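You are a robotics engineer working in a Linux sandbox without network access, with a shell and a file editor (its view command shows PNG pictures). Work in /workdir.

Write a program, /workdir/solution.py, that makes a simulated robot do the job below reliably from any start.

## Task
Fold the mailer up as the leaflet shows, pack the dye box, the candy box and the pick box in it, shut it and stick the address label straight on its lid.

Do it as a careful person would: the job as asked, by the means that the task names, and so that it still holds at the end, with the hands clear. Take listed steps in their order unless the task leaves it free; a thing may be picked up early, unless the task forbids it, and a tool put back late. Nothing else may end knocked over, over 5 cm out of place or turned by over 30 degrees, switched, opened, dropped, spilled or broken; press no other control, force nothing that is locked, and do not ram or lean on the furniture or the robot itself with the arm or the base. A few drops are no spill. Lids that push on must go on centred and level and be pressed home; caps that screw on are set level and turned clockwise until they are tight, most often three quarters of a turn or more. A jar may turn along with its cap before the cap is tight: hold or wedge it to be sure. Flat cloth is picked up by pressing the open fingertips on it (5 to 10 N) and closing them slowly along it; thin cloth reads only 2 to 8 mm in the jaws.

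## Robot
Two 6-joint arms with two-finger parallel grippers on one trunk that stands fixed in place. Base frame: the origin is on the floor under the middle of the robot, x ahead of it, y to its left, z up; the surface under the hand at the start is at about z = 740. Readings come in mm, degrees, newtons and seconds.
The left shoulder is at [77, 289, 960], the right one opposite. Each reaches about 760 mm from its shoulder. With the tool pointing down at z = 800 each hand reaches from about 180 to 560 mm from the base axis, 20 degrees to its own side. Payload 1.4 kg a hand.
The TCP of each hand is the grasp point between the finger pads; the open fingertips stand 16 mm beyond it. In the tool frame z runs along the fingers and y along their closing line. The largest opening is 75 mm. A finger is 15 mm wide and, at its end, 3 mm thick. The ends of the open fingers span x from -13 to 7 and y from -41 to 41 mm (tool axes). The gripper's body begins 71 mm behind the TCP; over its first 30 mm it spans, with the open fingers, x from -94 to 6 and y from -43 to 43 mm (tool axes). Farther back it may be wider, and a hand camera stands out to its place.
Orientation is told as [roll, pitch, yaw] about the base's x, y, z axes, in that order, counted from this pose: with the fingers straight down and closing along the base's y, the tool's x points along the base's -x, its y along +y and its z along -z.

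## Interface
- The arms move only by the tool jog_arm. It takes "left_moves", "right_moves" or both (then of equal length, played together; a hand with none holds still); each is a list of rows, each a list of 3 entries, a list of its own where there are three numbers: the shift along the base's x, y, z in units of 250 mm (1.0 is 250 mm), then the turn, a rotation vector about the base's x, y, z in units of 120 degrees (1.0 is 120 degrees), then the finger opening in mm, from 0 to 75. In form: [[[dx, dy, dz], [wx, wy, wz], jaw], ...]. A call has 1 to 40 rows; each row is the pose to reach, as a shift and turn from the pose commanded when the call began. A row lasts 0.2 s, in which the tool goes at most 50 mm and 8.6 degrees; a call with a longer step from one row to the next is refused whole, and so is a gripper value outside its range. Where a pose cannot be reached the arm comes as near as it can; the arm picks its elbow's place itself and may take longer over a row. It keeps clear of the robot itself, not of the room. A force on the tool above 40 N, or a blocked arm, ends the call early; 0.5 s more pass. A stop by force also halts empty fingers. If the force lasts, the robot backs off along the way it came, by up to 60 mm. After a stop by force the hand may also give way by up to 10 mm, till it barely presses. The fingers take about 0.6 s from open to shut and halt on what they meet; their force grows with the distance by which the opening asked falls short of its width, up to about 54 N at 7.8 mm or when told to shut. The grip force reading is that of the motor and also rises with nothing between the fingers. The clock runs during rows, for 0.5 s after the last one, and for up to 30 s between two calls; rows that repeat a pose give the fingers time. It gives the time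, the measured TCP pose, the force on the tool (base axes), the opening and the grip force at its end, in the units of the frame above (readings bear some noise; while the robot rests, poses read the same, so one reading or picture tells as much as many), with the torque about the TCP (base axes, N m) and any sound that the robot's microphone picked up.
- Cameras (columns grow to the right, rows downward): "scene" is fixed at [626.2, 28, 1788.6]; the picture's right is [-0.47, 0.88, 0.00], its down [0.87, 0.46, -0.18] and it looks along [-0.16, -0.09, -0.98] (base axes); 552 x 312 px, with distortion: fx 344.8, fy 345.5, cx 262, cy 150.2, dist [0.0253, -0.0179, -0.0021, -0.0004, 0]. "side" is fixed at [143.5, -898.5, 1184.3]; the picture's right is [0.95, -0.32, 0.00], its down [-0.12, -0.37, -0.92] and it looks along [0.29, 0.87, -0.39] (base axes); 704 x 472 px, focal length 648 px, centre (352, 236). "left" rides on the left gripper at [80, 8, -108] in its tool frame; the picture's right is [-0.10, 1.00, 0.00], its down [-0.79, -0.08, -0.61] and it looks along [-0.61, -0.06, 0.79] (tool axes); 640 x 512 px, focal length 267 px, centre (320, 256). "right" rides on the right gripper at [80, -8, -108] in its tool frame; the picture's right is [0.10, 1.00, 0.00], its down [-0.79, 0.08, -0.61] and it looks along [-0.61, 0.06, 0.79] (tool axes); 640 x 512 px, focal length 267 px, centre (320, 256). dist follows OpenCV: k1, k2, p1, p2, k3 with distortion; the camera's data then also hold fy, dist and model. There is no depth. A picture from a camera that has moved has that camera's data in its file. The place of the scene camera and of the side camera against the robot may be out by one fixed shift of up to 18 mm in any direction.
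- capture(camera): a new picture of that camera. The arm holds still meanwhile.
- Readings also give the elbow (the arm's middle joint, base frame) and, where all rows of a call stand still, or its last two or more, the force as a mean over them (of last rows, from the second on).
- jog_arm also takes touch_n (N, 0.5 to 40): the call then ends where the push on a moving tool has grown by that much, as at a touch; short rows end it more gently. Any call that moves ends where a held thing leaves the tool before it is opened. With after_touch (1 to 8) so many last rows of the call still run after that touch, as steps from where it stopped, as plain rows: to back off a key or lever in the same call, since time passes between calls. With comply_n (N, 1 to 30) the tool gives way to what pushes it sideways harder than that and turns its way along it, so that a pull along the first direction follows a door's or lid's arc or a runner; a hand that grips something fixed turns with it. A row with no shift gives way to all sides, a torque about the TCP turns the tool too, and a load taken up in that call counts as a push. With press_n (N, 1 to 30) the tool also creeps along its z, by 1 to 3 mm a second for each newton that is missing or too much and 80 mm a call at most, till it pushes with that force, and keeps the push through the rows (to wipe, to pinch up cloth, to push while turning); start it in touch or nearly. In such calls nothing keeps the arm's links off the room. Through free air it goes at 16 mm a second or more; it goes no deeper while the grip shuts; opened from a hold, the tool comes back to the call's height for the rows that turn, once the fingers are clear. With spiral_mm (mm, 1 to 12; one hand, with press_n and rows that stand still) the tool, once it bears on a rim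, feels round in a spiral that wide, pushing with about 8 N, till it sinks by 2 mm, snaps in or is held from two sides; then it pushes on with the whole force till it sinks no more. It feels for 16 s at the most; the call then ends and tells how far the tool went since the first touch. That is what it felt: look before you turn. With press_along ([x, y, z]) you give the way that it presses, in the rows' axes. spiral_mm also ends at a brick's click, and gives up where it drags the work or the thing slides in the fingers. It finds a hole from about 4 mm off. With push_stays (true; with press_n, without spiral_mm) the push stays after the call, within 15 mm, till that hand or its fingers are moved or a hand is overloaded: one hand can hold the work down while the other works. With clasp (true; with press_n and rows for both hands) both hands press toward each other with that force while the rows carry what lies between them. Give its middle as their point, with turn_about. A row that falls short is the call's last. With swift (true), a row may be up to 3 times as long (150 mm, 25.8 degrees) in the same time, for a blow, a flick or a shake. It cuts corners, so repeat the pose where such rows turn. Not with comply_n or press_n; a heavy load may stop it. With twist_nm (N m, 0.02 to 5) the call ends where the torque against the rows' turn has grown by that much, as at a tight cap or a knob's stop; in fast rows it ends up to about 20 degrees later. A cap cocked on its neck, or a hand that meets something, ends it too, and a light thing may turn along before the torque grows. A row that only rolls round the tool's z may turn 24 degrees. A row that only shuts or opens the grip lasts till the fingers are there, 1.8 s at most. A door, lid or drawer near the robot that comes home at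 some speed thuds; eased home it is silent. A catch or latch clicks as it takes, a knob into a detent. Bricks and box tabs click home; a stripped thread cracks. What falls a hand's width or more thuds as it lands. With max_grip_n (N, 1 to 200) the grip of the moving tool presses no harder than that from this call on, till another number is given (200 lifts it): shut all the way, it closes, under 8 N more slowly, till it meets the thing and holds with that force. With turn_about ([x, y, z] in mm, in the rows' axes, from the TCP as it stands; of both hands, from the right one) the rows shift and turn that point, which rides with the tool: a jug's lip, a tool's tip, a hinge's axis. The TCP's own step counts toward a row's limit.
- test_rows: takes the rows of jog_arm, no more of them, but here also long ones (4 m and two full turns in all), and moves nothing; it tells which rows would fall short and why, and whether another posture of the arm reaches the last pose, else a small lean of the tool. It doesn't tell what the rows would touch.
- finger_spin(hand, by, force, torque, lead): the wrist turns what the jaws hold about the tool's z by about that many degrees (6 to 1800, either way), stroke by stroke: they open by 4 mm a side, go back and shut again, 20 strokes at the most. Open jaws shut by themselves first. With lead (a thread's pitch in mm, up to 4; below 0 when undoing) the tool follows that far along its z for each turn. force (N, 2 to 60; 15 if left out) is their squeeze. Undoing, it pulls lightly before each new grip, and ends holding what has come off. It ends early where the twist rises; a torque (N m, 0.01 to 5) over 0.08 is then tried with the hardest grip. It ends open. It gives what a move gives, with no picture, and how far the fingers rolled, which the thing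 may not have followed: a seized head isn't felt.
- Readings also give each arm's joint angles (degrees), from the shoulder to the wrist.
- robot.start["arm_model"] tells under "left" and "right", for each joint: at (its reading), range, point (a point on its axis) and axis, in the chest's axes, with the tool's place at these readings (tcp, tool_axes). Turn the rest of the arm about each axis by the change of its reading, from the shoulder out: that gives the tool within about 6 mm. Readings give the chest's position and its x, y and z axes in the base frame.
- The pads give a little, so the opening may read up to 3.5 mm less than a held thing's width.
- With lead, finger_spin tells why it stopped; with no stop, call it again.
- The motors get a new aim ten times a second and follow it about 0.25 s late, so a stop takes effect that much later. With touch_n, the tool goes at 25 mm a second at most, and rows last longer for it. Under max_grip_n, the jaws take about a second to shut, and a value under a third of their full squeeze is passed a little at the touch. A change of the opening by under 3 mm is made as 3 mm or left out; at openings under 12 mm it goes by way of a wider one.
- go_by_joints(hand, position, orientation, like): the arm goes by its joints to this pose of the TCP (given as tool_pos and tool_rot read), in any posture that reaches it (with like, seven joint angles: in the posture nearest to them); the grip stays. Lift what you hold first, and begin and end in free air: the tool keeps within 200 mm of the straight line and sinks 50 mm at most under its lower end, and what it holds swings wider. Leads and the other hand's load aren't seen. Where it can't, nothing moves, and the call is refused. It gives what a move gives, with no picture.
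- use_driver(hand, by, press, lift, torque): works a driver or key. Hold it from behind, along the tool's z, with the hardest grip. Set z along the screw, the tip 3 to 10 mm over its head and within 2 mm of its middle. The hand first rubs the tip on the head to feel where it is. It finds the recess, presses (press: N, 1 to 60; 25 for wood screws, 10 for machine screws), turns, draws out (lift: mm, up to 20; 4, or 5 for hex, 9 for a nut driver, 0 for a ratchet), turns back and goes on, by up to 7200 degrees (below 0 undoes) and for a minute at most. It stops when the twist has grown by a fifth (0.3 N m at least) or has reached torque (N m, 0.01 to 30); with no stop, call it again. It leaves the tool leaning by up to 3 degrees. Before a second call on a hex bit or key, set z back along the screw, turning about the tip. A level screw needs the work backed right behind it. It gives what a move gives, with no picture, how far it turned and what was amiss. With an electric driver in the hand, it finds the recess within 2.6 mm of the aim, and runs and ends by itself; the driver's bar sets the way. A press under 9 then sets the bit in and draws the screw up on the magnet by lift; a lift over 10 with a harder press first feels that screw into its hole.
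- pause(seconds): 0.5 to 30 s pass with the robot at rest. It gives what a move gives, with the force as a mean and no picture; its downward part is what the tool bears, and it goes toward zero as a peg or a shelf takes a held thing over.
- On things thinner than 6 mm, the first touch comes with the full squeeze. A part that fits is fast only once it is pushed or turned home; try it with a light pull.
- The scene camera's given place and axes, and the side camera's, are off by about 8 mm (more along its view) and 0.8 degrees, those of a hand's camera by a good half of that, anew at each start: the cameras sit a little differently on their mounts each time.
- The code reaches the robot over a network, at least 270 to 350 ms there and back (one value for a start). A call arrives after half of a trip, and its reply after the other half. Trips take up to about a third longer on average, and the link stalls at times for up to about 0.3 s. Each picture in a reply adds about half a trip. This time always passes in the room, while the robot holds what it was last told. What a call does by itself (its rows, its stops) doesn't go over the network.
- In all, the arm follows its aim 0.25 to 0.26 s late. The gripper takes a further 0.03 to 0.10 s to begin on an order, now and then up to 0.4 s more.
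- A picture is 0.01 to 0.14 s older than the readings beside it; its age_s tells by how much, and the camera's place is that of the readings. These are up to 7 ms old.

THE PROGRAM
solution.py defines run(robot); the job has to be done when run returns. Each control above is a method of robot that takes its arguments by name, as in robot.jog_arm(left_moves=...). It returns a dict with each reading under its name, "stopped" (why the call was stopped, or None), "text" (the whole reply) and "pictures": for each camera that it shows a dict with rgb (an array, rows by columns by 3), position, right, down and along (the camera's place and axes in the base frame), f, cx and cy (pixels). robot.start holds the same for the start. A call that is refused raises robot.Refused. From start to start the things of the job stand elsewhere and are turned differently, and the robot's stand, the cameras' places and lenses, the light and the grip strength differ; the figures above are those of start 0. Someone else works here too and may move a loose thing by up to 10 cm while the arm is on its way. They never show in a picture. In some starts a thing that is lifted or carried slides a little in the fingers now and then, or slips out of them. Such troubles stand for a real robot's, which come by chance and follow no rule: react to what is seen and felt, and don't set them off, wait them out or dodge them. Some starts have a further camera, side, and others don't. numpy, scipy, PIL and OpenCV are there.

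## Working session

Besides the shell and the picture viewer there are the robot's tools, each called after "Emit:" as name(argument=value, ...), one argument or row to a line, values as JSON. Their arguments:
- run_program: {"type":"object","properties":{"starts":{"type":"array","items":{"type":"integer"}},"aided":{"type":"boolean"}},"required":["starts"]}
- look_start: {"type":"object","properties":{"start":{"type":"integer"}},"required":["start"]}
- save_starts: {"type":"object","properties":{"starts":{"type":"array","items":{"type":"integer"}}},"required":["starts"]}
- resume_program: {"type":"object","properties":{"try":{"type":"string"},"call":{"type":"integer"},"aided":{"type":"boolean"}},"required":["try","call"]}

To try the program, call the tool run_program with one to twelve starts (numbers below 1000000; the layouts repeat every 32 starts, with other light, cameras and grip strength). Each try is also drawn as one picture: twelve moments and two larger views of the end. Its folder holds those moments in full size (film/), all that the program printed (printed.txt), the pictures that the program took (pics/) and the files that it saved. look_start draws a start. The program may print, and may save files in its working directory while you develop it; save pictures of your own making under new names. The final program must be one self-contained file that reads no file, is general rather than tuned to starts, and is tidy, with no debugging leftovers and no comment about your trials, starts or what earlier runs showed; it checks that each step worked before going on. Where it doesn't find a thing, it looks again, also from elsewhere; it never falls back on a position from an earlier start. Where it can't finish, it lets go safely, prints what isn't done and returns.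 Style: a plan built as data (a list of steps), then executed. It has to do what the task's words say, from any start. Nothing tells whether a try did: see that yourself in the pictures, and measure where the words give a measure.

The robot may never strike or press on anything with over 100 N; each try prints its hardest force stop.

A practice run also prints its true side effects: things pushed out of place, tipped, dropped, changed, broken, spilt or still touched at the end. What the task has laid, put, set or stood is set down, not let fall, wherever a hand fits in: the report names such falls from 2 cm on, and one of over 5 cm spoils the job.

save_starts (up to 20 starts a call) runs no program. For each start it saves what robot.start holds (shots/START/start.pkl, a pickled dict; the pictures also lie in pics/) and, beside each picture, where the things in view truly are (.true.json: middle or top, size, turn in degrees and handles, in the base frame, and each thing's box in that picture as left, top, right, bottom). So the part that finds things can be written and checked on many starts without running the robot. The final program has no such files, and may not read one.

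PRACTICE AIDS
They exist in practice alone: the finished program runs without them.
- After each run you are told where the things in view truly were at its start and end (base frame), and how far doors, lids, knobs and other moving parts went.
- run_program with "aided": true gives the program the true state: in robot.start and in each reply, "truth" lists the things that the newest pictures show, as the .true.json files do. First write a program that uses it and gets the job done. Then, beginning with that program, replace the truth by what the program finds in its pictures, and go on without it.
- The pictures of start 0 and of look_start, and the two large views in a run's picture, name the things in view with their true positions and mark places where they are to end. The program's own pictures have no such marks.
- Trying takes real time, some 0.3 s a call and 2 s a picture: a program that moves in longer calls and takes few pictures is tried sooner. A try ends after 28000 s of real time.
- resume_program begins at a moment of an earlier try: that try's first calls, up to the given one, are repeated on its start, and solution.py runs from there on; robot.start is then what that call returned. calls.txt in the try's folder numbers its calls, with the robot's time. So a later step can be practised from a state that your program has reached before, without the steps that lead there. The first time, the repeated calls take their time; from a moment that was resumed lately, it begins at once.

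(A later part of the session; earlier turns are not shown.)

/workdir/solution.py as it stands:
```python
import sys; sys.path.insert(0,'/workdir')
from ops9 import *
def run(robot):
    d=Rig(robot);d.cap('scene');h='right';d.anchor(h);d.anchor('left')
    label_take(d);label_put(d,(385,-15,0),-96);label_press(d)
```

```bash
cd /workdir; cat ops6.py ops7.py
```

```text
from ops5 import *
class Site:
    """a free panel that lies flat: hinge point, outward direction, length, the hand's pose over it"""
    def __init__(s,key,at,n,L,R,f,gap,g,N):
        s.key,s.at,s.n,s.L,s.R,s.f,s.gap,s.g,s.N=key,A(*at,0),A(*n,0),L,R,f,gap,g,N;s.ax=np.cross(s.n,A(0,0,1))
    def turn(s,a): return rv(s.ax*a)
def S_front(h,u=50,out=10): return Site('front wall',(u,-59),(0,-1),69.5,Ry(out)@Rz(90)@BASE_R,1,3,11,22)
def S_ear(h,back=25): return Site(h+' back ear',(100,92),(1,0),53.5,Rx(back)@BASE_R,-1,9,5.5,18)
def S_side(h,back=10): return Site(h+' inner wall',(180.1,0),(1,0),67.2,Rx(back)@BASE_R,-1,4.5,7,18)
def lowest(R): return 6*abs(R[2,0])
def stroke(d,h,S,top,last,b=3):
    a0=now(d,S.key);N=S.N;span=S.L*cs(a0)[0];r0=-min(9,S.gap+(S.L-span)*.6);J=min(75,span-r0+7)
    def W(a,j,N=0,jc=None,z=2.8,r=r0):
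        R=S.turn(a)@S.R;return wp(d,h,S.at+S.n*r+A(0,0,z+lowest(R)),R,j,-S.n*N*.2*(a>0)-A(0,0,N),S.f,jc)
    go=lambda W,**k:d.go(**{h:W},**k);jaw=lambda:d.last[h+'_opening'];flat=a0<6
    if not flat: b=1.5
    def Wl(j,N,jc=None,z=2.8):
        if not flat: return W(-b,j,N,jc,z)
        R=S.turn(-b)@S.R;return wp(d,h,S.at+S.n*r0+A(0,0,z+lowest(R))-R@A(0,-S.f*j/2,0),R,j,(0,0,-N),0,jc)
    go([W(-b,J,z=80),W(-b,J,z=16)],hold=1)
    z=1.8+d.settle(h,lambda dz:Wl(J,N,z=1.8+dz),N)
    jc=S.L-15 if flat else 0
    j=span-r0;go(Wl(j,N,jc,z),hold=8,max_grip_n=S.g*(1.6 if a0>30 else 1));j=jaw();log='b%.1f z%.1f j%.0f'%(b,z,j)
    if j>span-8:
        go([W(a,j,N,jc,z) for a in np.linspace(-b,top,9)],w=20,hold=1);j=jaw();log+=' j%.0f'%j
        if flat or j>S.L*.6:
            go(W(top,min(75,j+12),N*.3,None,z),hold=2,max_grip_n=200);go(W(top*.6,75,0,z=35));go(W(0,75,0,z=90));see(d,log);return False
    elif flat: go((None,None,J),hold=2,max_grip_n=200);d.up(h,70);see(d,log);return False
    go(W(0,3,8,0,z+1,-1.4),hold=4,max_grip_n=200)
    go([W(a,3,N*.6,0,z+1+a/30,-1.4) for a in np.linspace(0,last,9)],w=20,hold=3)
    go([W(a,3,2,0,z+2,-1.4) for a in np.linspace(last,-10,5)],w=40)
    go(W(-10,24,0,24,z+5,-10),hold=3);go(W(-5,24,0,24,z+90,5));see(d,log+' pinch');return True
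def fold(d,h,S,goal,top=44,last=25,n=8):
    tilts=[3,4.2,1.8,5.4,.6,3,3,3]
    for k in range(n):
        if now(d,S.key)>goal: return
        stroke(d,h,S,top,last,tilts[k])
def over(d,h,S,r,top=0,N=12,to=None):
    """pinch the standing panel, bend it over, carry the blank"""
    t0=now(d,S.key);go=lambda W,**k:d.go(**{h:W},**k)
    def W(t,j=0,out=0,dz=0):
        R=S.turn(t-90)@S.R;return wp(d,h,S.at+A(0,0,1.4+dz)+S.turn(t)@S.n*r-out*R[:,2],R,j)
    go([W(max(t0,80),30,110),W(t0,30,65)]);go(W(t0,30),v=80,hold=1);go(W(t0),hold=4,max_grip_n=200)
    if top:
        swing(d,h,W,np.linspace(t0,top,9),N,hold=6);brief(d,'top',h);t0=.64*(top-20)
        swing(d,h,W,np.linspace(top,t0,6),N*.6)
    if to:
        d.go(**{h:(d.cmd[h][0]+A(0,0,12),)},v=50,hold=1);d.anchor(h);d.c,d.Q=A(*to[:2],741),Rz(to[2]);go([W(t0,dz=5),W(t0,dz=1)],v=80,w=20,hold=1)
    leave(d,h);see(d)
def over(d,h,S,r,top=0,N=12,to=None,at=None):
    t0=now(d,S.key);go=lambda W,**k:d.go(**{h:W},**k)
    def W(t,j=0,out=0,dz=0):
        R=S.turn(t-90)@S.R;return wp(d,h,S.at+A(0,0,1.4+dz)+S.turn(t)@S.n*r-out*R[:,2],R,j)
    def carry(to,t):
        d.c,d.Q=A(*to[:2],741),Rz(to[2]);go([W(t,dz=4),W(t,dz=1)],v=80,w=20,hold=1)
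    t1=min(t0+6,max(t0,80));z=A(0,0,50)
    p=W(t1,40,55);go([(p[0]+z,*p[1:]),p],hold=1);go(W(t1,40),v=80,hold=1);go(W(t0),hold=4,max_grip_n=200)
    if d.last[h+'_opening']<1: print('missed');return
    if at: go(W(t0,dz=4));carry(at,t0)
    if top:
        swing(d,h,W,np.linspace(t0,top,9),N,hold=6);brief(d,'top',h);t0=.64*(top-20)
        swing(d,h,W,np.linspace(top,t0,6),N*.6)
    if to:
        d.go(**{h:(d.cmd[h][0]+A(0,0,12),)},v=50,hold=1);d.anchor(h);carry(to,t0)
    leave(d,h);see(d)
def front_ear(d,h,top=140,z=28,r=44,dbg=False):
    t=now(d,'front wall')
    def W(e,r=r,z=z):
        q=A(100,-59,1.4)+Rx(90-t)@A(r*cs(e)[0]+7*cs(e)[1],r*cs(e)[1]-7*cs(e)[0],z)
        return wp(d,h,q,Ry(5)@Rz(-50)@BASE_R,0)
    go=lambda W,**k:d.go(**{h:W},**k)
    go([W(-25,50,120),W(-25,50,z+10)]);brief(d,'down',h)
    for e in np.linspace(-10,top,11): go(W(e),v=50);brief(d,'e%d'%e,h)
    for e in(110,85,60):go(W(e),v=90);brief(d,'e%d'%e,h)
    go(W(55,50,120),v=90,hold=1);see(d)
def front_ear(d,h,top=148,r=44):
    def W(e,r=r,z=None):
        z=np.interp(e,[90,150],[28,9]) if z is None else z
        q=A(100,-59,1.4)+Rx(6)@A(r*cs(e)[0]+7*cs(e)[1],r*cs(e)[1]-7*cs(e)[0],z)
        return wp(d,h,q,Ry(5)@Rz(-50)@BASE_R,0)
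    go=lambda W,**k:d.go(**{h:W},**k)
    go([W(-30,50,120),W(-30,50,38)]);go([W(e) for e in np.linspace(-10,top,11)],v=50,hold=5);brief(d,'ear',h)
    go([W(e,z=9) for e in(120,95,70)]+[W(60,50,20),W(55,50,120)],v=90,hold=1);see(d)
def front_up(d,h):
    W=lambda v,z:wp(d,h,(80,v,z),Rx(12)@Rz(90)@BASE_R,0)
    d.go(**{h:[W(-100,120),W(-100,45)]});d.go(**{h:W(-62,48)},v=50,hold=3);brief(d,'push',h);d.go(**{h:[W(-95,48),W(-95,120)]});see(d)
def back_wall(d,h,a=17,b=40,l0=-20,l1=40,end=88,N=16):
    e0=now(d,h+' back ear')
    def W(t,j=0,out=0):
        e=e0+(90-e0)*min(1,t/40);lean=np.interp(t,[0,45,90],[l0,l0+47,l1])
        R=Rx(t)@Ry(90-e)@Rx(lean-t)@BASE_R;c=A(0,59,1.4)+Rx(t)@A(100+b*cs(e)[0],a,b*cs(e)[1])
        return wp(d,h,c+(8-out)*R[:,2],R,j)
    go=lambda W,**k:d.go(**{h:W},**k)
    go([W(0,30,90),W(0,30,40)]);go(W(0,30),v=80,hold=1);go(W(0),hold=4,max_grip_n=200);brief(d,'pinch',h)
    swing(d,h,W,np.linspace(0,30,4),5);brief(d,'up',h)
    swing(d,h,W,np.linspace(30,60,4),N);brief(d,'up',h)
    swing(d,h,W,np.linspace(60,end,4),N,hold=8,push_stays=True);brief(d,'up',h)
from ops6 import *
def ear_grip(d,h,t0,l0,a=17,b=40):
    e0=now(d,h+' back ear')
    def W(t,j=0,out=0):
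        e=e0+(90-e0)*min(1,(t-t0)/30)
        R=Rx(t)@Ry(90-e)@Rx(l0-t0)@BASE_R;c=A(0,59,1.4)+Rx(t)@A(100+b*cs(e)[0],a,b*cs(e)[1])
        return wp(d,h,c+(8-out)*R[:,2],R,j)
    go=lambda W,**k:d.go(**{h:W},**k)
    go([W(t0,30,90),W(t0,30,40)]);go(W(t0,30),v=80,hold=1);go(W(t0),hold=4,max_grip_n=200);brief(d,'pinch',h)
    return W
def back_up(d,h,t1=36,end=89):
    o=other(h)
    W=ear_grip(d,o,0,-15);swing(d,o,W,np.linspace(0,t1,6),8,hold=4,push_stays=True);brief(d,'up',o);see(d)
    t=now(d,'back wall');W=ear_grip(d,h,t,t-46)
    leave(d,o,by=70);away(d,o);brief(d,'left',h)
    swing(d,h,W,np.linspace(t,end,8),14,hold=6,push_stays=True);brief(d,'up',h);see(d)
def dbg(d,h):
    qc=ik(h,*d.cmd[h]);q=joints(d.last,h)
    print('     e',(d.pos(h)-d.cmd[h][0]).round(),'q',q.round(),'dq',(q-qc),'F',d.force(h).round(),[(k,str(v)[:150]) for k,v in d.last.items() if not k.startswith(('left_','right_','chest','left joints','right joints','stops so')) and k not in('stopped','text','time','truth','pictures')])
def over(d,h,S,r,top=0,N=12,to=None,at=None,wait=0):
    t0=now(d,S.key);go=lambda W,**k:d.go(**{h:W},**k)
    def W(t,j=0,out=0,dz=0):
        R=S.turn(t-90)@S.R;return wp(d,h,S.at+A(0,0,1.4+dz)+S.turn(t)@S.n*r-out*R[:,2],R,j)
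    def carry(to,t):
        d.c,d.Q=A(*to[:2],741),Rz(to[2]);go([W(t,dz=4),W(t,dz=1)],v=80,w=20,hold=1)
    t1=min(t0+6,max(t0,80));z=A(0,0,50)
    p=W(t1,40,55);go([(p[0]+z,*p[1:]),p],hold=1);go(W(t1,40),v=80,hold=1);go(W(t0),hold=4,max_grip_n=200)
    if d.last[h+'_opening']<1: print('missed');return
    if at: go(W(t0,dz=4));carry(at,t0)
    if top:
        swing(d,h,W,np.linspace(t0,top,9),N,hold=6,push_stays=True);brief(d,'top',h);t0=.64*(top-15)
        for k in range(wait): d.r.pause(seconds=30);brief(d,'wait',h)
        swing(d,h,W,np.linspace(top,t0,6),N*.6)
    if to:
        d.go(**{h:(d.cmd[h][0]+A(0,0,12),)},v=50,hold=1);d.anchor(h);carry(to,t0)
    leave(d,h);see(d)
def front_ear(d,h,top=156,r=44):
    def W(e,r=r,z=None):
        z=np.interp(e,[90,150],[28,9]) if z is None else z
        q=A(100,-59,1.4)+Rx(3)@A(r*cs(e)[0]+7*cs(e)[1],r*cs(e)[1]-7*cs(e)[0],z)
        return wp(d,h,q,Ry(5)@Rz(-50)@BASE_R,0)
    go=lambda W,**k:d.go(**{h:W},**k)
    go([W(-40,50,120),W(-40,50,38)]);go([W(e) for e in np.linspace(-10,top,11)],v=50,hold=15);brief(d,'ear',h)
    go([W(e,z=9) for e in(120,95,70)]+[W(60,50,20),W(55,50,120)],v=90,hold=1);see(d)
def push_on(d,h,W,**k):
    for i in range(4):
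        r=d.go(**{h:W},**k)
        if 'left the tool' not in str(r['stopped']): return r
        W=W[-1:]
def sounds(r): return [l for l in r['text'].split('\n') if 'click' in l or 'sound' in l or 'hear' in l]
def side_roll(d,h,v=-22,bk=14):
    def W(ph,de,r,L,j,F=0):
        H=A(103.3,1.4)+70*cs(ph);n=cs(ph+de-90);t=H+3.4*cs(ph+de/2)*2+(r-4)*cs(ph+de)+1.4*n
        return wp(d,h,(t[0],v,t[1]),Rx(bk)@Ry(L)@BASE_R,j,(-F*n[0],0,-F*n[1]),-1)
    T=lambda u,z,L,j,f=-1,F=(0,0,0):wp(d,h,(u,v,z),Rx(bk)@Ry(L)@BASE_R,j,F,f)
    def go(W,tag=None,**k):
        r=push_on(d,h,W if isinstance(W,list) else [W],**k)
        if sounds(r): print(sounds(r))
        if tag: brief(d,tag,h)
    go([T(265,80,30,0),T(268,25,42,0)]);go(T(265,5,42,0),v=60,hold=2)
    go([T(232,5,42,0),W(12,20,50,42,0),W(30,30,52,42,0)],v=50,hold=1)
    go([W(60,40,55,42,30,2),W(80,50,55,42,70,3)],'b',v=50,hold=1)
    go([W(88,68,55,38,75,4)],'c',v=40,hold=1)
    go([W(90,95,55,26,70,4),W(90,115,56,14,64,4)],'d',v=40,hold=1)
    go([T(58,28,-3,52,F=(3,0,-3))],'e',v=40,hold=1)
    go([T(72,22,-12,42)],'f',v=20,hold=1)
    go([T(85,24,-14,31)],'g',v=20,hold=1)
    go([T(95,28,-12,18)],'h',v=20,hold=2)
    go([T(95,30,0,6)],'i',v=20,hold=3)
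    go([T(92,30,0,16)],'j',v=20,hold=3)
    go(T(88,30,0,26),hold=3);go(T(88,120,0,26));see(d)
def side_roll(d,h,v=-22,bk=26):
    def W(ph,de,r,L,j,F=0,bk=bk):
        H=A(103.3,1.4)+70*cs(ph);n=cs(ph+de-90);t=H+3.4*cs(ph+de/2)*2+(r-4)*cs(ph+de)+1.4*n
        return wp(d,h,(t[0],v,t[1]),Rx(bk)@Ry(L)@BASE_R,j,(-F*n[0],0,-F*n[1]),-1)
    T=lambda u,z,L,j,f=-1,F=(0,0,0),bk=bk:wp(d,h,(u,v,z),Rx(bk)@Ry(L)@BASE_R,j,F,f)
    def go(W,tag=None,**k):
        r=push_on(d,h,W if isinstance(W,list) else [W],**k)
        if sounds(r): print(sounds(r))
        if tag: brief(d,tag,h)
    go([T(265,80,30,0,bk=10),T(268,25,42,0,bk=10)]);go(T(265,5,42,0,bk=10),v=60,hold=2)
    go([T(232,5,42,0,bk=10),W(12,20,50,42,0,bk=10),W(30,30,52,42,0,bk=14)],v=50,hold=1)
    go([W(60,40,53,42,30,2,bk=22),W(80,50,53,42,70,3)],'b',v=50,hold=1)
    go([W(88,68,50,38,72,4)],'c',v=40,hold=1)
    go([W(90,95,50,26,66,4),W(90,115,52,14,58,4)],'d',v=40,hold=1)
    go([T(60,32,4,47,F=(3,0,-3))],'e',v=40,hold=1)
    go([T(72,26,0,34)],'f',v=20,hold=1)
    go([T(85,25,-3,22)],'g',v=20,hold=1)
    go([T(95,27,-3,10)],'h',v=20,hold=2)
    go([T(96,27,0,3)],'i',v=20,hold=3)
    go([T(92,27,0,16)],'j',v=20,hold=3)
    go(T(80,30,0,44),hold=3);go(T(80,120,0,44));see(d)
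def side_roll(d,h,v=-22,bk=26):
    def W(ph,de,r,L,j,F=0,bk=bk):
        H=A(103.3,1.4)+70*cs(ph);n=cs(ph+de-90);t=H+6.8*cs(ph+max(de/4,min(90,de-42)))+r*cs(ph+de)+1.4*n
        return wp(d,h,(t[0],v,t[1]),Rx(bk)@Ry(L)@BASE_R,j,(-F*n[0],0,-F*n[1]),-1)
    T=lambda u,z,L,j,f=-1,F=(0,0,0),bk=bk:wp(d,h,(u,v,z),Rx(bk)@Ry(L)@BASE_R,j,F,f)
    def go(W,tag=None,**k):
        r=push_on(d,h,W if isinstance(W,list) else [W],**k)
        if sounds(r): print(sounds(r))
        if tag: brief(d,tag,h)
    go([T(265,80,30,0,bk=10),T(268,25,42,0,bk=10)]);go(T(265,5,42,0,bk=10),v=60,hold=2)
    go([T(232,5,42,0,bk=10),W(12,20,45,42,0,bk=10),W(30,30,40,42,0,3,bk=14)],v=50,hold=1)
    go([W(60,36,30,42,30,5,bk=22),W(86,42,24,42,60,6)],'b',v=50,hold=1)
    go([W(90,65,27,38,56,8)],'c',v=30,hold=1)
    go([W(90,95,32,30,48,8)],'d',v=30,hold=1)
    go([W(90,120,38,16,45,7)],'e',v=30,hold=1)
    go([W(90,145,46,4,37,6)],'f',v=30,hold=1)
    go([T(82,22,-3,25,F=(3,0,0))],'g',v=20,hold=1)
    go([T(95,24,-3,10)],'h',v=20,hold=2)
    go([T(96,24,0,3)],'i',v=20,hold=3)
    go([T(92,24,0,16)],'j',v=20,hold=3)
    go(T(80,30,0,44),hold=3);go(T(80,120,0,44));see(d)
def side_roll(d,h,v=-20,bk=27):
    def W(ph,de,r,L,j,F=0,bk=bk):
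        H=A(103.3,1.4)+70*cs(ph);n=cs(ph+de-90);t=H+6.8*cs(ph+max(de/4,min(90,de-42)))+r*cs(ph+de)+1.4*n
        return wp(d,h,(t[0],v,t[1]),Rx(bk)@Ry(L)@BASE_R,j,(-F*n[0],0,-F*n[1]),-1)
    T=lambda u,z,L,j,f=-1,F=(0,0,0),bk=bk:wp(d,h,(u,v,z),Rx(bk)@Ry(L)@BASE_R,j,F,f)
    def go(W,tag=None,**k):
        r=push_on(d,h,W if isinstance(W,list) else [W],**k)
        if tag: brief(d,tag,h)
        return r
    go([T(265,80,30,0,bk=10),T(268,25,42,0,bk=10)]);go(T(265,5,42,0,bk=10),v=60,hold=2)
    go([T(232,5,42,0,bk=10),W(12,20,45,42,0,bk=10),W(30,30,40,42,0,3,bk=14)],v=50,hold=1)
    go([W(60,36,30,42,30,5,bk=22),W(86,42,24,42,60,6)],'b',v=50,hold=1);d.look()
    go([W(90,65,27,38,56,8),W(90,95,32,30,48,8),W(90,120,38,16,45,7),W(90,145,46,4,37,6)],'f',v=30,hold=1)
    go([T(82,24,-3,25,F=(3,0,0)),T(95,28,-3,10),T(96,30,0,3)],'i',v=20,hold=2)
    go(T(100,30,0,14,0),hold=3);d.look()
    go(T(100,31,0,0,0),'sq',hold=6,max_grip_n=7)
    r=go(T(100,29,0,0,0,(0,0,-22)),'down',v=10,hold=3)
    go(T(100,30,0,0,0,(0,0,-8)),hold=3,max_grip_n=200);see(d)
def ear_grip(d,h,t0,l0,a=26,b=37):
    e0=now(d,h+' back ear')
    def W(t,j=0,out=0):
        e=e0+(90-e0)*min(1,(t-t0)/30)
        R=Rx(t)@Ry(90-e)@Rx(l0-t0)@BASE_R;c=A(0,59,1.4)+Rx(t)@A(100+b*cs(e)[0],a,b*cs(e)[1])
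        return wp(d,h,c+(8-out)*R[:,2],R,j)
    go=lambda W,**k:d.go(**{h:W},**k)
    go([W(t0,30,90),W(t0,30,40)]);go(W(t0,30),v=80,hold=1);go(W(t0),hold=4,max_grip_n=200);brief(d,'pinch',h)
    return W
def front_ear(d,h,top=150,r=32,z=30):
    e0=now(d,h+' front ear');y0=max(e0,14)
    def W(e,y=None,j=0,dz=0):
        q=A(100,-59,1.4)+Rx(4)@A(r*cs(e)[0],r*cs(e)[1],z+dz)
        return wp(d,h,q,Rx(4)@Rz((e if y is None else y)-90)@BASE_R,j)
    go=lambda W,**k:d.go(**{h:W},**k)
    go([W(e0,y0,56,80),W(e0,y0,56)],hold=1);go(W(y0,y0,10),v=20);go(W(y0),hold=4,max_grip_n=200);brief(d,'pinch',h)
    go([W(e) for e in np.linspace(y0,top,12)],hold=10);brief(d,'ear',h)
    go([W(e) for e in np.linspace(top,87,6)]);go(W(87,j=24),hold=3);go(W(87,j=24,dz=80));see(d)
```

```bash
cd /workdir; cat ops8.py ops9.py; cat runs/089_start28/solution.py 2>/dev/null
```

```text
from ops7 import *
def ear_sweep(d,h,top=158,r=40,bk=20):
    e0=now(d,h+' back ear')
    def W(e,r=r,F=0):
        n=cs(e+90);t=A(100,1.4)+r*cs(e)-3*n
        return wp(d,h,(t[0],92,t[1]+2),Rx(bk)@Ry(np.interp(e,[60,150],[25,8]))@BASE_R,0,(F*n[0],0,F*n[1]))
    go=lambda W,**k:d.go(**{h:W},**k)
    p=W(35,62);go([(p[0]+A(0,0,70),*p[1:]),p]);go([W(e,F=max(0,(e-70)/13)) for e in np.linspace(50,top,9)],v=50,hold=8);brief(d,'ear',h)
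    go([W(e) for e in(130,100,75)]+[W(65,70),W(70,120)],v=90)
def shift(d,h,dx,dy=0):
    d.go(**{h:(d.cmd[h][0]+A(dx,dy,0),)},v=40,hold=2,press_n=10,press_along=DOWN,push_stays=True);see(d)
def wall_press(d,h,v=-15,N=28,u=98,bk=8):
    W=lambda z,N=0:wp(d,h,(u,v,z),Rx(bk)@Rz(90)@BASE_R,0,(0,0,-N))
    d.go(**{h:[W(130),W(84)]},hold=1);d.go(**{h:W(74,3)},v=30,hold=1);brief(d,'on',h)
    for n in(10,18,26,34):
        r=d.go(**{h:W(73,n)},v=20,hold=3);brief(d,'N%d %s %s'%(n,r.get('heard'),d.force(h).round()),h)
        if r.get('heard'): break
    d.go(**{h:W(120)});see(d)
def wall_hold(d,h,v=-15,bk=25):
    W=lambda z,j,N=0:wp(d,h,(100,v,z),Rx(bk)@BASE_R,j,(0,0,-N))
    d.go(**{h:[W(120,34),W(85,34)]},hold=1);d.go(**{h:W(48,34)},v=80,hold=1);d.go(**{h:W(48,0)},hold=4,max_grip_n=200);d.go(**{h:W(48,0,8)},hold=1);brief(d,'hold',h)
def side_roll(d,h,v=-20,bk=27):
    def W(ph,de,r,L,j,F=0,bk=bk):
        H=A(103.3,1.4)+70*cs(ph);n=cs(ph+de-90);t=H+6.8*cs(ph+max(de/4,min(90,de-42)))+r*cs(ph+de)+1.4*n
        return wp(d,h,(t[0],v,t[1]),Rx(bk)@Ry(L)@BASE_R,j,(-F*n[0],0,-F*n[1]),-1)
    T=lambda u,z,L,j,f=-1,F=(0,0,0),bk=bk:wp(d,h,(u,v,z),Rx(bk)@Ry(L)@BASE_R,j,F,f)
    def go(W,tag=None,**k):
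        r=push_on(d,h,W if isinstance(W,list) else [W],**k)
        if tag: brief(d,tag,h)
        return r
    go([T(265,80,30,0,bk=10),T(268,25,42,0,bk=10)]);go(T(265,5,42,0,bk=10),v=60,hold=2)
    go([T(232,5,42,0,bk=10),W(12,20,45,42,0,bk=10),W(30,30,40,42,0,3,bk=14)],v=50,hold=1)
    go([W(60,36,30,42,30,5,bk=22),W(86,42,24,42,60,6)],'b',v=50,hold=1);d.look()
    go([W(90,65,27,38,56,8),W(90,95,32,30,48,8),W(90,120,38,16,45,7),W(90,145,46,4,37,6)],'f',v=30,hold=1)
    go([T(82,24,-3,25,F=(3,0,0)),T(95,28,-3,10),T(96,30,0,3)],'i',v=20,hold=2)
    go(T(100,30,0,30,0),hold=3);go(T(100,110,0,30,0));d.anchor(h);see(d)
def lid_v(d,z):
    b=90-now(d,'back wall');l=b-now(d,'lid');return 59+70.2*cs(b)[1]+(z-71.6)*np.tan(rad(l))
def wing(d,h,top=158,r=40,z=138,L=68):
    vl=lid_v(d,z)
    def W(a,r=r,c=None):
        t=A(92.5,vl)+r*A(cs(a)[0],-cs(a)[1])+np.interp(a,[0,90,150],[3.4,2,1.4])*A(cs(a)[1],cs(a)[0])
        c=np.interp(a,[100,135],[12,0]) if c is None else c;j=max(0,vl+1.4+c-t[1])
        F=np.interp(a,[0,90,160],[0,5,3])
        return wp(d,h,(t[0],t[1],z),Ry(L)@Rz(90)@BASE_R,j,(-F,0,0),-1)
    go=lambda W,**k:d.go(**{h:W},**k)
    p=W(-12,90);go([(p[0]+A(0,0,60),*p[1:]),p]);go(W(-22),v=80,hold=1)
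    go([W(a) for a in np.linspace(-10,90,8)],v=40,hold=1);brief(d,'w90',h)
    go([W(a) for a in np.linspace(100,top,7)],v=30,hold=8);brief(d,'wtop',h)
    go([W(a) for a in np.linspace(top,70,7)]+[W(60,70)],v=50,hold=1);d.up(h,60);see(d)
def wall_free(d,h,by=85):
    d.go(**{h:(None,None,30)},hold=3);d.anchor(h);d.go(**{h:(d.cmd[h][0]-by*d.cmd[h][1][:,2],)},v=100);d.up(h,30)
def front_hold(d,h,u=65,out=25):
    W=lambda z,j,N=0:wp(d,h,(u+(z-45)*.45,-59.5,z),Ry(out)@Rz(90)@BASE_R,j,(0,0,-N))
    d.go(**{h:[W(120,30),W(85,30)]},hold=1);d.go(**{h:W(45,30)},v=80,hold=1);d.go(**{h:W(45,0)},hold=4,max_grip_n=200);d.go(**{h:W(45,0,8)},hold=1);brief(d,'hold',h)
def flap_pinch(d,h,out=45,u=45,r=36,top=78,back=20):
    l0=now(d,'lid')+now(d,'back wall')-90;f0=now(d,'tuck flap')+l0
    def W(a,l=l0,j=0,o=0):
        R=Rx(a)@Ry(out)@Rz(90)@BASE_R;return wp(d,h,A(u,59,71.6)+Rx(l)@A(0,0,114.4)+Rx(a)@A(0,0,r)-o*R[:,2],R,j)
    go=lambda W,**k:d.go(**{h:W},**k)
    p=W(f0,j=44,o=70);go([(d.cmd[h][0]*A(1,1,0)+A(0,0,p[0][2]),),p]);go(W(f0,j=44),v=80,hold=1);go(W(f0),hold=4,max_grip_n=200);brief(d,'pinch',h)
    go([W(f0+(top-f0)*t,l0-back*t) for t in np.linspace(0,1,8)],hold=8);brief(d,'flap',h)
    go([W(top-(top-52)*t,(l0-back)*(1-t)) for t in np.linspace(0,1,4)]);go(W(52,0,30),hold=3);go(W(52,0,30,70));see(d)
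def flap_die(d,h,top=150,r=44,u=25,out=25):
    l0=now(d,'lid')+now(d,'back wall')-90
    def W(a,r=r,dz=0):
        t=Rx(a)@A(0,1.4,r);c=np.interp(a,[60,110],[8,0]);j=1.4+c-t[1]
        return wp(d,h,A(u,59,71.6)+Rx(l0)@(A(0,0,114.4+dz+lowest(Ry(out)@Rz(90)@BASE_R))+t),Rx(l0)@Ry(out)@Rz(90)@BASE_R,j,(0,0,-np.interp(a,[50,100,150],[0,9,7])),-1)
    go=lambda W,**k:d.go(**{h:W},**k)
    go([W(60,dz=70),W(60,dz=25)]);go([W(a) for a in np.linspace(60,100,5)],v=30,hold=1);brief(d,'d100',h)
    go([W(a) for a in np.linspace(110,top,5)],v=30,hold=6);brief(d,'dtop',h)
    go([W(a) for a in np.linspace(top,70,7)]+[W(70,dz=40)],v=60);see(d)
def tuck(d,h,u=10,out=12):
    def W(b,f,a,r,dz=0,F=0):
        e=A(-cs(b)[1],cs(b)[0]);K=A(59,71.6)+114.4*e;P1=K-a*e+1.4*cs(b);P2=K+r*A(-cs(b+f)[1],cs(b+f)[0])+1.4*cs(b+f);y=P1-P2
        return wp(d,h,(u,P2[0],P2[1]+dz),Rx(np.degrees(np.arctan2(y[1],y[0])))@Ry(out+13*max(0,1-b/40))@Rz(90)@BASE_R,np.hypot(*y),(0,0,-F),-1)
    def T(b,j,v=-12,F=5,bk=5):
        return wp(d,h,(u,v,73+(59-v)*np.tan(rad(90-b))+1),Rx(bk)@Ry(out)@Rz(90)@BASE_R,j,(0,0,-F),1)
    go=lambda W,**k:d.go(**{h:W},**k)
    p=W(0,90,0,42);p=(p[0]+A(8,0,0),p[1],58)
    go([(p[0]+A(0,0,60),*p[1:]),(p[0]+A(0,0,15),*p[1:])]);go([W(0,100,8,42,F=3),W(0,113,17,42,F=5)],v=30,hold=1);brief(d,'t0',h)
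    go([W(b,113,17+b*.4,42-b*.08,F=5) for b in np.linspace(0,30,4)],v=40,hold=1);brief(d,'t30',h)
    go([W(b,113,17+b*.4,42-b*.08,F=5) for b in np.linspace(30,55,4)],v=40,hold=1);brief(d,'t55',h)
    go([W(b,112,17+b*.4,42-b*.1,F=5) for b in np.linspace(55,67,3)],v=30,hold=1);brief(d,'t67',h)
    go([T(68,72,-5,bk=15)],v=30,hold=1);brief(d,'open',h)
    go([T(80,72,-10),T(90,72,-12,14,0)],v=30,hold=3);brief(d,'shut',h)
    d.up(h,60);see(d)
def tuck(d,h,u=10,out=12):
    def W(b,f,a,r,dz=0,F=0,c=0):
        e=A(-cs(b)[1],cs(b)[0]);K=A(59,71.6)+114.4*e;P1=K-a*e+(1.4+c)*cs(b);P2=K+r*A(-cs(b+f)[1],cs(b+f)[0])+1.4*cs(b+f);y=P1-P2
        return wp(d,h,(u,P2[0],P2[1]+dz),Rx(np.degrees(np.arctan2(y[1],y[0])))@Ry(out+13*max(0,1-b/40))@Rz(90)@BASE_R,np.hypot(*y),(0,0,-F),-1)
    def T(b,j,v=-12,F=5,bk=5):
        return wp(d,h,(u,v,73+(59-v)*np.tan(rad(90-b))+1),Rx(bk)@Ry(out)@Rz(90)@BASE_R,j,(0,0,-F),1)
    go=lambda W,**k:d.go(**{h:W},**k)
    go([W(0,90,0,44,60,c=10),W(0,90,0,44,15,c=10)]);go([W(0,100,10,44,F=3,c=8),W(0,108,17,44,F=5,c=4),W(0,113,20,44,F=5)],v=30,hold=2);brief(d,'t0',h)
    go([W(b,113,20+b*.35,44-b*.1,F=5) for b in np.linspace(0,30,4)],v=40,hold=1);brief(d,'t30',h)
    go([W(b,113,20+b*.35,44-b*.1,F=5) for b in np.linspace(30,55,4)],v=40,hold=1);brief(d,'t55',h)
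    go([W(b,112,20+b*.35,44-b*.12,F=5) for b in np.linspace(55,67,3)],v=30,hold=1);brief(d,'t67',h)
    go([T(68,72,-5,bk=15)],v=30,hold=1);brief(d,'open',h)
    go([T(80,72,-10),T(90,72,-12,14,0)],v=30,hold=3);brief(d,'shut',h)
    d.up(h,60);see(d)
def lab(d,tag):
    d.cap('side');d.cap('scene');t=d.T['address label'];print(tag,{k:v for k,v in t.items() if k not in('name','box')},'j',d.last['right_opening'],d.force('right'),'address label' in d.fresh)
def label_take(d,h='right',lean=62,deep=14):
    t=d.T['address label'];d.c,d.Q=A(*t['centre']),Rz(t['yaw']);R=Rx(lean)@Rz(90)@BASE_R
    W=lambda v,z,j:wp(d,h,(0,v,75+z),R,j)
    go=lambda W,**k:d.go(**{h:W},**k);v=-47.5+deep
    go([W(v-50,70,30),W(v-40,5,30)],hold=1);go(W(v-3,0,30),v=50,hold=2);lab(d,'around')
    go(W(v,0,0),v=30,hold=4,max_grip_n=200);lab(d,'pinched')
    go([W(v-10,10,0),W(v-40,30,0)],v=30,hold=1);lab(d,'pulling')
    go([W(v-70,60,0),W(v-70,110,0)],v=50,hold=1);lab(d,'free')
def label_take(d,h='right',lean=60,deep=12,th=80):
    t=d.T['address label'];d.c,d.Q=A(*t['centre']),Rz(t['yaw'])
    W=lambda v,z,j,l=lean:wp(d,h,(0,v,75+z),Rx(l)@Rz(90)@BASE_R,j)
    go=lambda W,**k:d.go(**{h:W},**k);v=-47.5+deep;L=-17.5-v
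    go([W(v-50,70,30),W(v-40,5,30)],hold=1);go(W(v-3,2,30),v=50,hold=2)
    go(W(v,3,0),v=30,hold=4,max_grip_n=200);lab(d,'pinched')
    P=lambda s,a,l:W(-17.5+s-(L+s)*cs(a)[0],(L+s)*cs(a)[1],0,l)
    go([P(0,40,52),P(3,65,45),P(10,th,45)],v=20,hold=1);lab(d,'peel')
    go([P(35,th,45)],v=20,hold=1);lab(d,'peel')
    go([P(60,th,45)],v=20,hold=1);lab(d,'peel')
    go([P(85,th,45)],v=20,hold=1);lab(d,'peel')
    go([W(20,130,0,60)],v=50,hold=5);lab(d,'free')
from ops8 import *
def lrep(d,tag,h='right'):
    d.cap('side');t=d.T['address label'];print(tag,d.tip(h).round(),'P',d.push(h).round(),t['centre'],t['yaw'],t['tilt'],t['foot_top_z'],d.last[h+'_opening'],d.T.get('mailer lid',{}).get('centre'))
def label_take(d,h='right',lean=55,u=34,r=15):
    t=d.T['address label'];d.c,d.Q=A(*t['centre']),Rz(t['yaw']);go=lambda W,**k:d.go(**{h:W},**k)
    def W(j,back=0,up=0,roll=0):
        p=A(15.8,0,75)+Ry(-roll)@(A(u-15.8,-15.8,0)+Rx(lean)@A(0,0,r))
        return wp(d,h,p+A(0,-back,up),Ry(-roll)@Rx(lean)@Rz(90)@BASE_R,j)
    go([W(44,40,70),W(44,35,0)],hold=1);go(W(44),v=50,hold=2);lrep(d,'around')
    go(W(0),hold=6,max_grip_n=200);lrep(d,'pinched')
    go([W(0,roll=10),W(0,0,4,20)],v=10,w=10,hold=2);lrep(d,'rolled')
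    go([W(0,0,25,20),W(0,20,70,0)],v=30,hold=2);lrep(d,'free')
def label_put(d,c,yaw,h='right',lean=65,u=34,r=15):
    d.c,d.Q=A(*c),Rz(yaw);go=lambda W,**k:d.go(**{h:W},**k)
    def W(j,up=0,back=0,N=0): return wp(d,h,A(u,-15.8-back,73.5+up)+Rx(lean)@A(0,0,r),Rx(lean)@Rz(90)@BASE_R,j,(0,0,-N))
    go([W(0,90),W(0,45)],hold=3);lrep(d,'over');d.cap('scene')
    go(W(0,20),v=20,hold=2);lrep(d,'20');go(W(0,8),v=20,hold=2);lrep(d,'8');go(W(0,0,0,5),v=20,hold=4);lrep(d,'0')
    go(W(10,2),hold=4);lrep(d,'open');go(W(10,8,25),v=20,hold=2);lrep(d,'back');go(W(10,60,40));lrep(d,'away')
def label_press(d,h='right'):
    go=lambda W,**k:d.go(**{h:W},**k);W=lambda u,v,z,N=0:wp(d,h,(u,v,73+z),Rx(10)@BASE_R,0,(0,0,-N))
    go(W(0,0,50))
    for u,v in((0,0),(0,32),(-32,32),(-32,0),(-32,-32),(0,-32),(32,-32),(32,0),(32,32)):
        go([W(u,v,14),W(u,v,4),W(u,v,0,9),W(u,v,0,9)],v=40,hold=3);lrep(d,'press');go(W(u,v,14))
    go(W(32,0,100));lrep(d,'done');d.cap('scene')
def label_put(d,c,yaw,h='right',lean=68,u=34,r=15):
    d.c,d.Q=A(*c),Rz(yaw);go=lambda W,**k:d.go(**{h:W},**k)
    def W(j,up=0,back=0,N=0): return wp(d,h,A(u,-15.8-7-back,72+up)+Rx(lean)@A(0,0,r),Rx(lean)@Rz(90)@BASE_R,j,(0,0,-N))
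    L=lambda z,N=0:wp(d,'left',(34,12,72+z),Ry(25)@BASE_R,0,(0,0,-N))
    go([W(0,90),W(0,55)],hold=3);d.go(left=L(120));lrep(d,'over');d.cap('scene');d.cap('left')
    go(W(0,8),v=20,hold=2);lrep(d,'8');go(W(0,1,0,2),v=20,hold=4);lrep(d,'0')
    d.go(left=L(15),hold=1);d.go(left=L(0,10),v=30,hold=3);lrep(d,'held','left');d.cap('left')
    go(W(10,3),hold=4);lrep(d,'open')
    for b in(5,10,15,25): go(W(10,3+b*.4,b),v=20,hold=2);lrep(d,'back')
    go(W(10,60,40));lrep(d,'away');d.go(left=[L(20),L(100)]);away(d,'left')
def label_press(d,h='right'):
    go=lambda W,**k:d.go(**{h:W},**k);W=lambda u,v,z,N=0:wp(d,h,(u,v,73+z),Rx(10)@BASE_R,0,(0,0,-N))
    go(W(0,0,50))
    for u,v in((0,0),(0,32),(-32,32),(-32,0),(-32,-32),(0,-32),(32,-32),(32,0),(32,32)):
        go([W(u,v,14),W(u,v,4),W(u,v,0,9),W(u,v,0,9)],v=40,hold=3);go(W(u,v,14))
    go(W(32,0,100));lrep(d,'done');d.cap('right');away(d,h);d.cap('scene')
import sys; sys.path.insert(0,'/workdir')
from ops8 import *
def run(robot):
    d=Rig(robot);h='left';v=-20;bk=27
    d.c,d.Q=A(391,-9,742),Rz(-92)
    def W(ph,de,r,L,j,F=0,bk=bk):
        H=A(103.3,1.4)+70*cs(ph);n=cs(ph+de-90);t=H+6.8*cs(ph+max(de/4,min(90,de-42)))+r*cs(ph+de)+1.4*n
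        return wp(d,h,(t[0],v,t[1]),Rx(bk)@Ry(L)@BASE_R,j,(-F*n[0],0,-F*n[1]),-1)
    T=lambda u,z,L,j,f=-1,F=(0,0,0),bk=bk,v=v:wp(d,h,(u,v,z),Rx(bk)@Ry(L)@BASE_R,j,F,f)
    d.cmd[h]=W(90,145,46,4,37,6)[:2];d.jaw[h]=37;d.jaw['right']=0
    def go(W,tag=None,**k):
        r=push_on(d,h,W if isinstance(W,list) else [W],**k)
        if tag: brief(d,tag,h)
        return r
    go([T(82,24,-3,25,F=(3,0,0))],'g',v=20,hold=2)
    go([T(90,28,-2,15,F=(2,0,0),bk=24)],'h',v=20,hold=2)
    go(T(100,32,0,0,0,bk=22),'sq',v=20,hold=6,max_grip_n=12)
    for k in range(3):
        r=go((None,),'down',hold=6,press_n=24,press_along=DOWN,push_stays=True)
        if r.get('heard'): break
    see(d)
```

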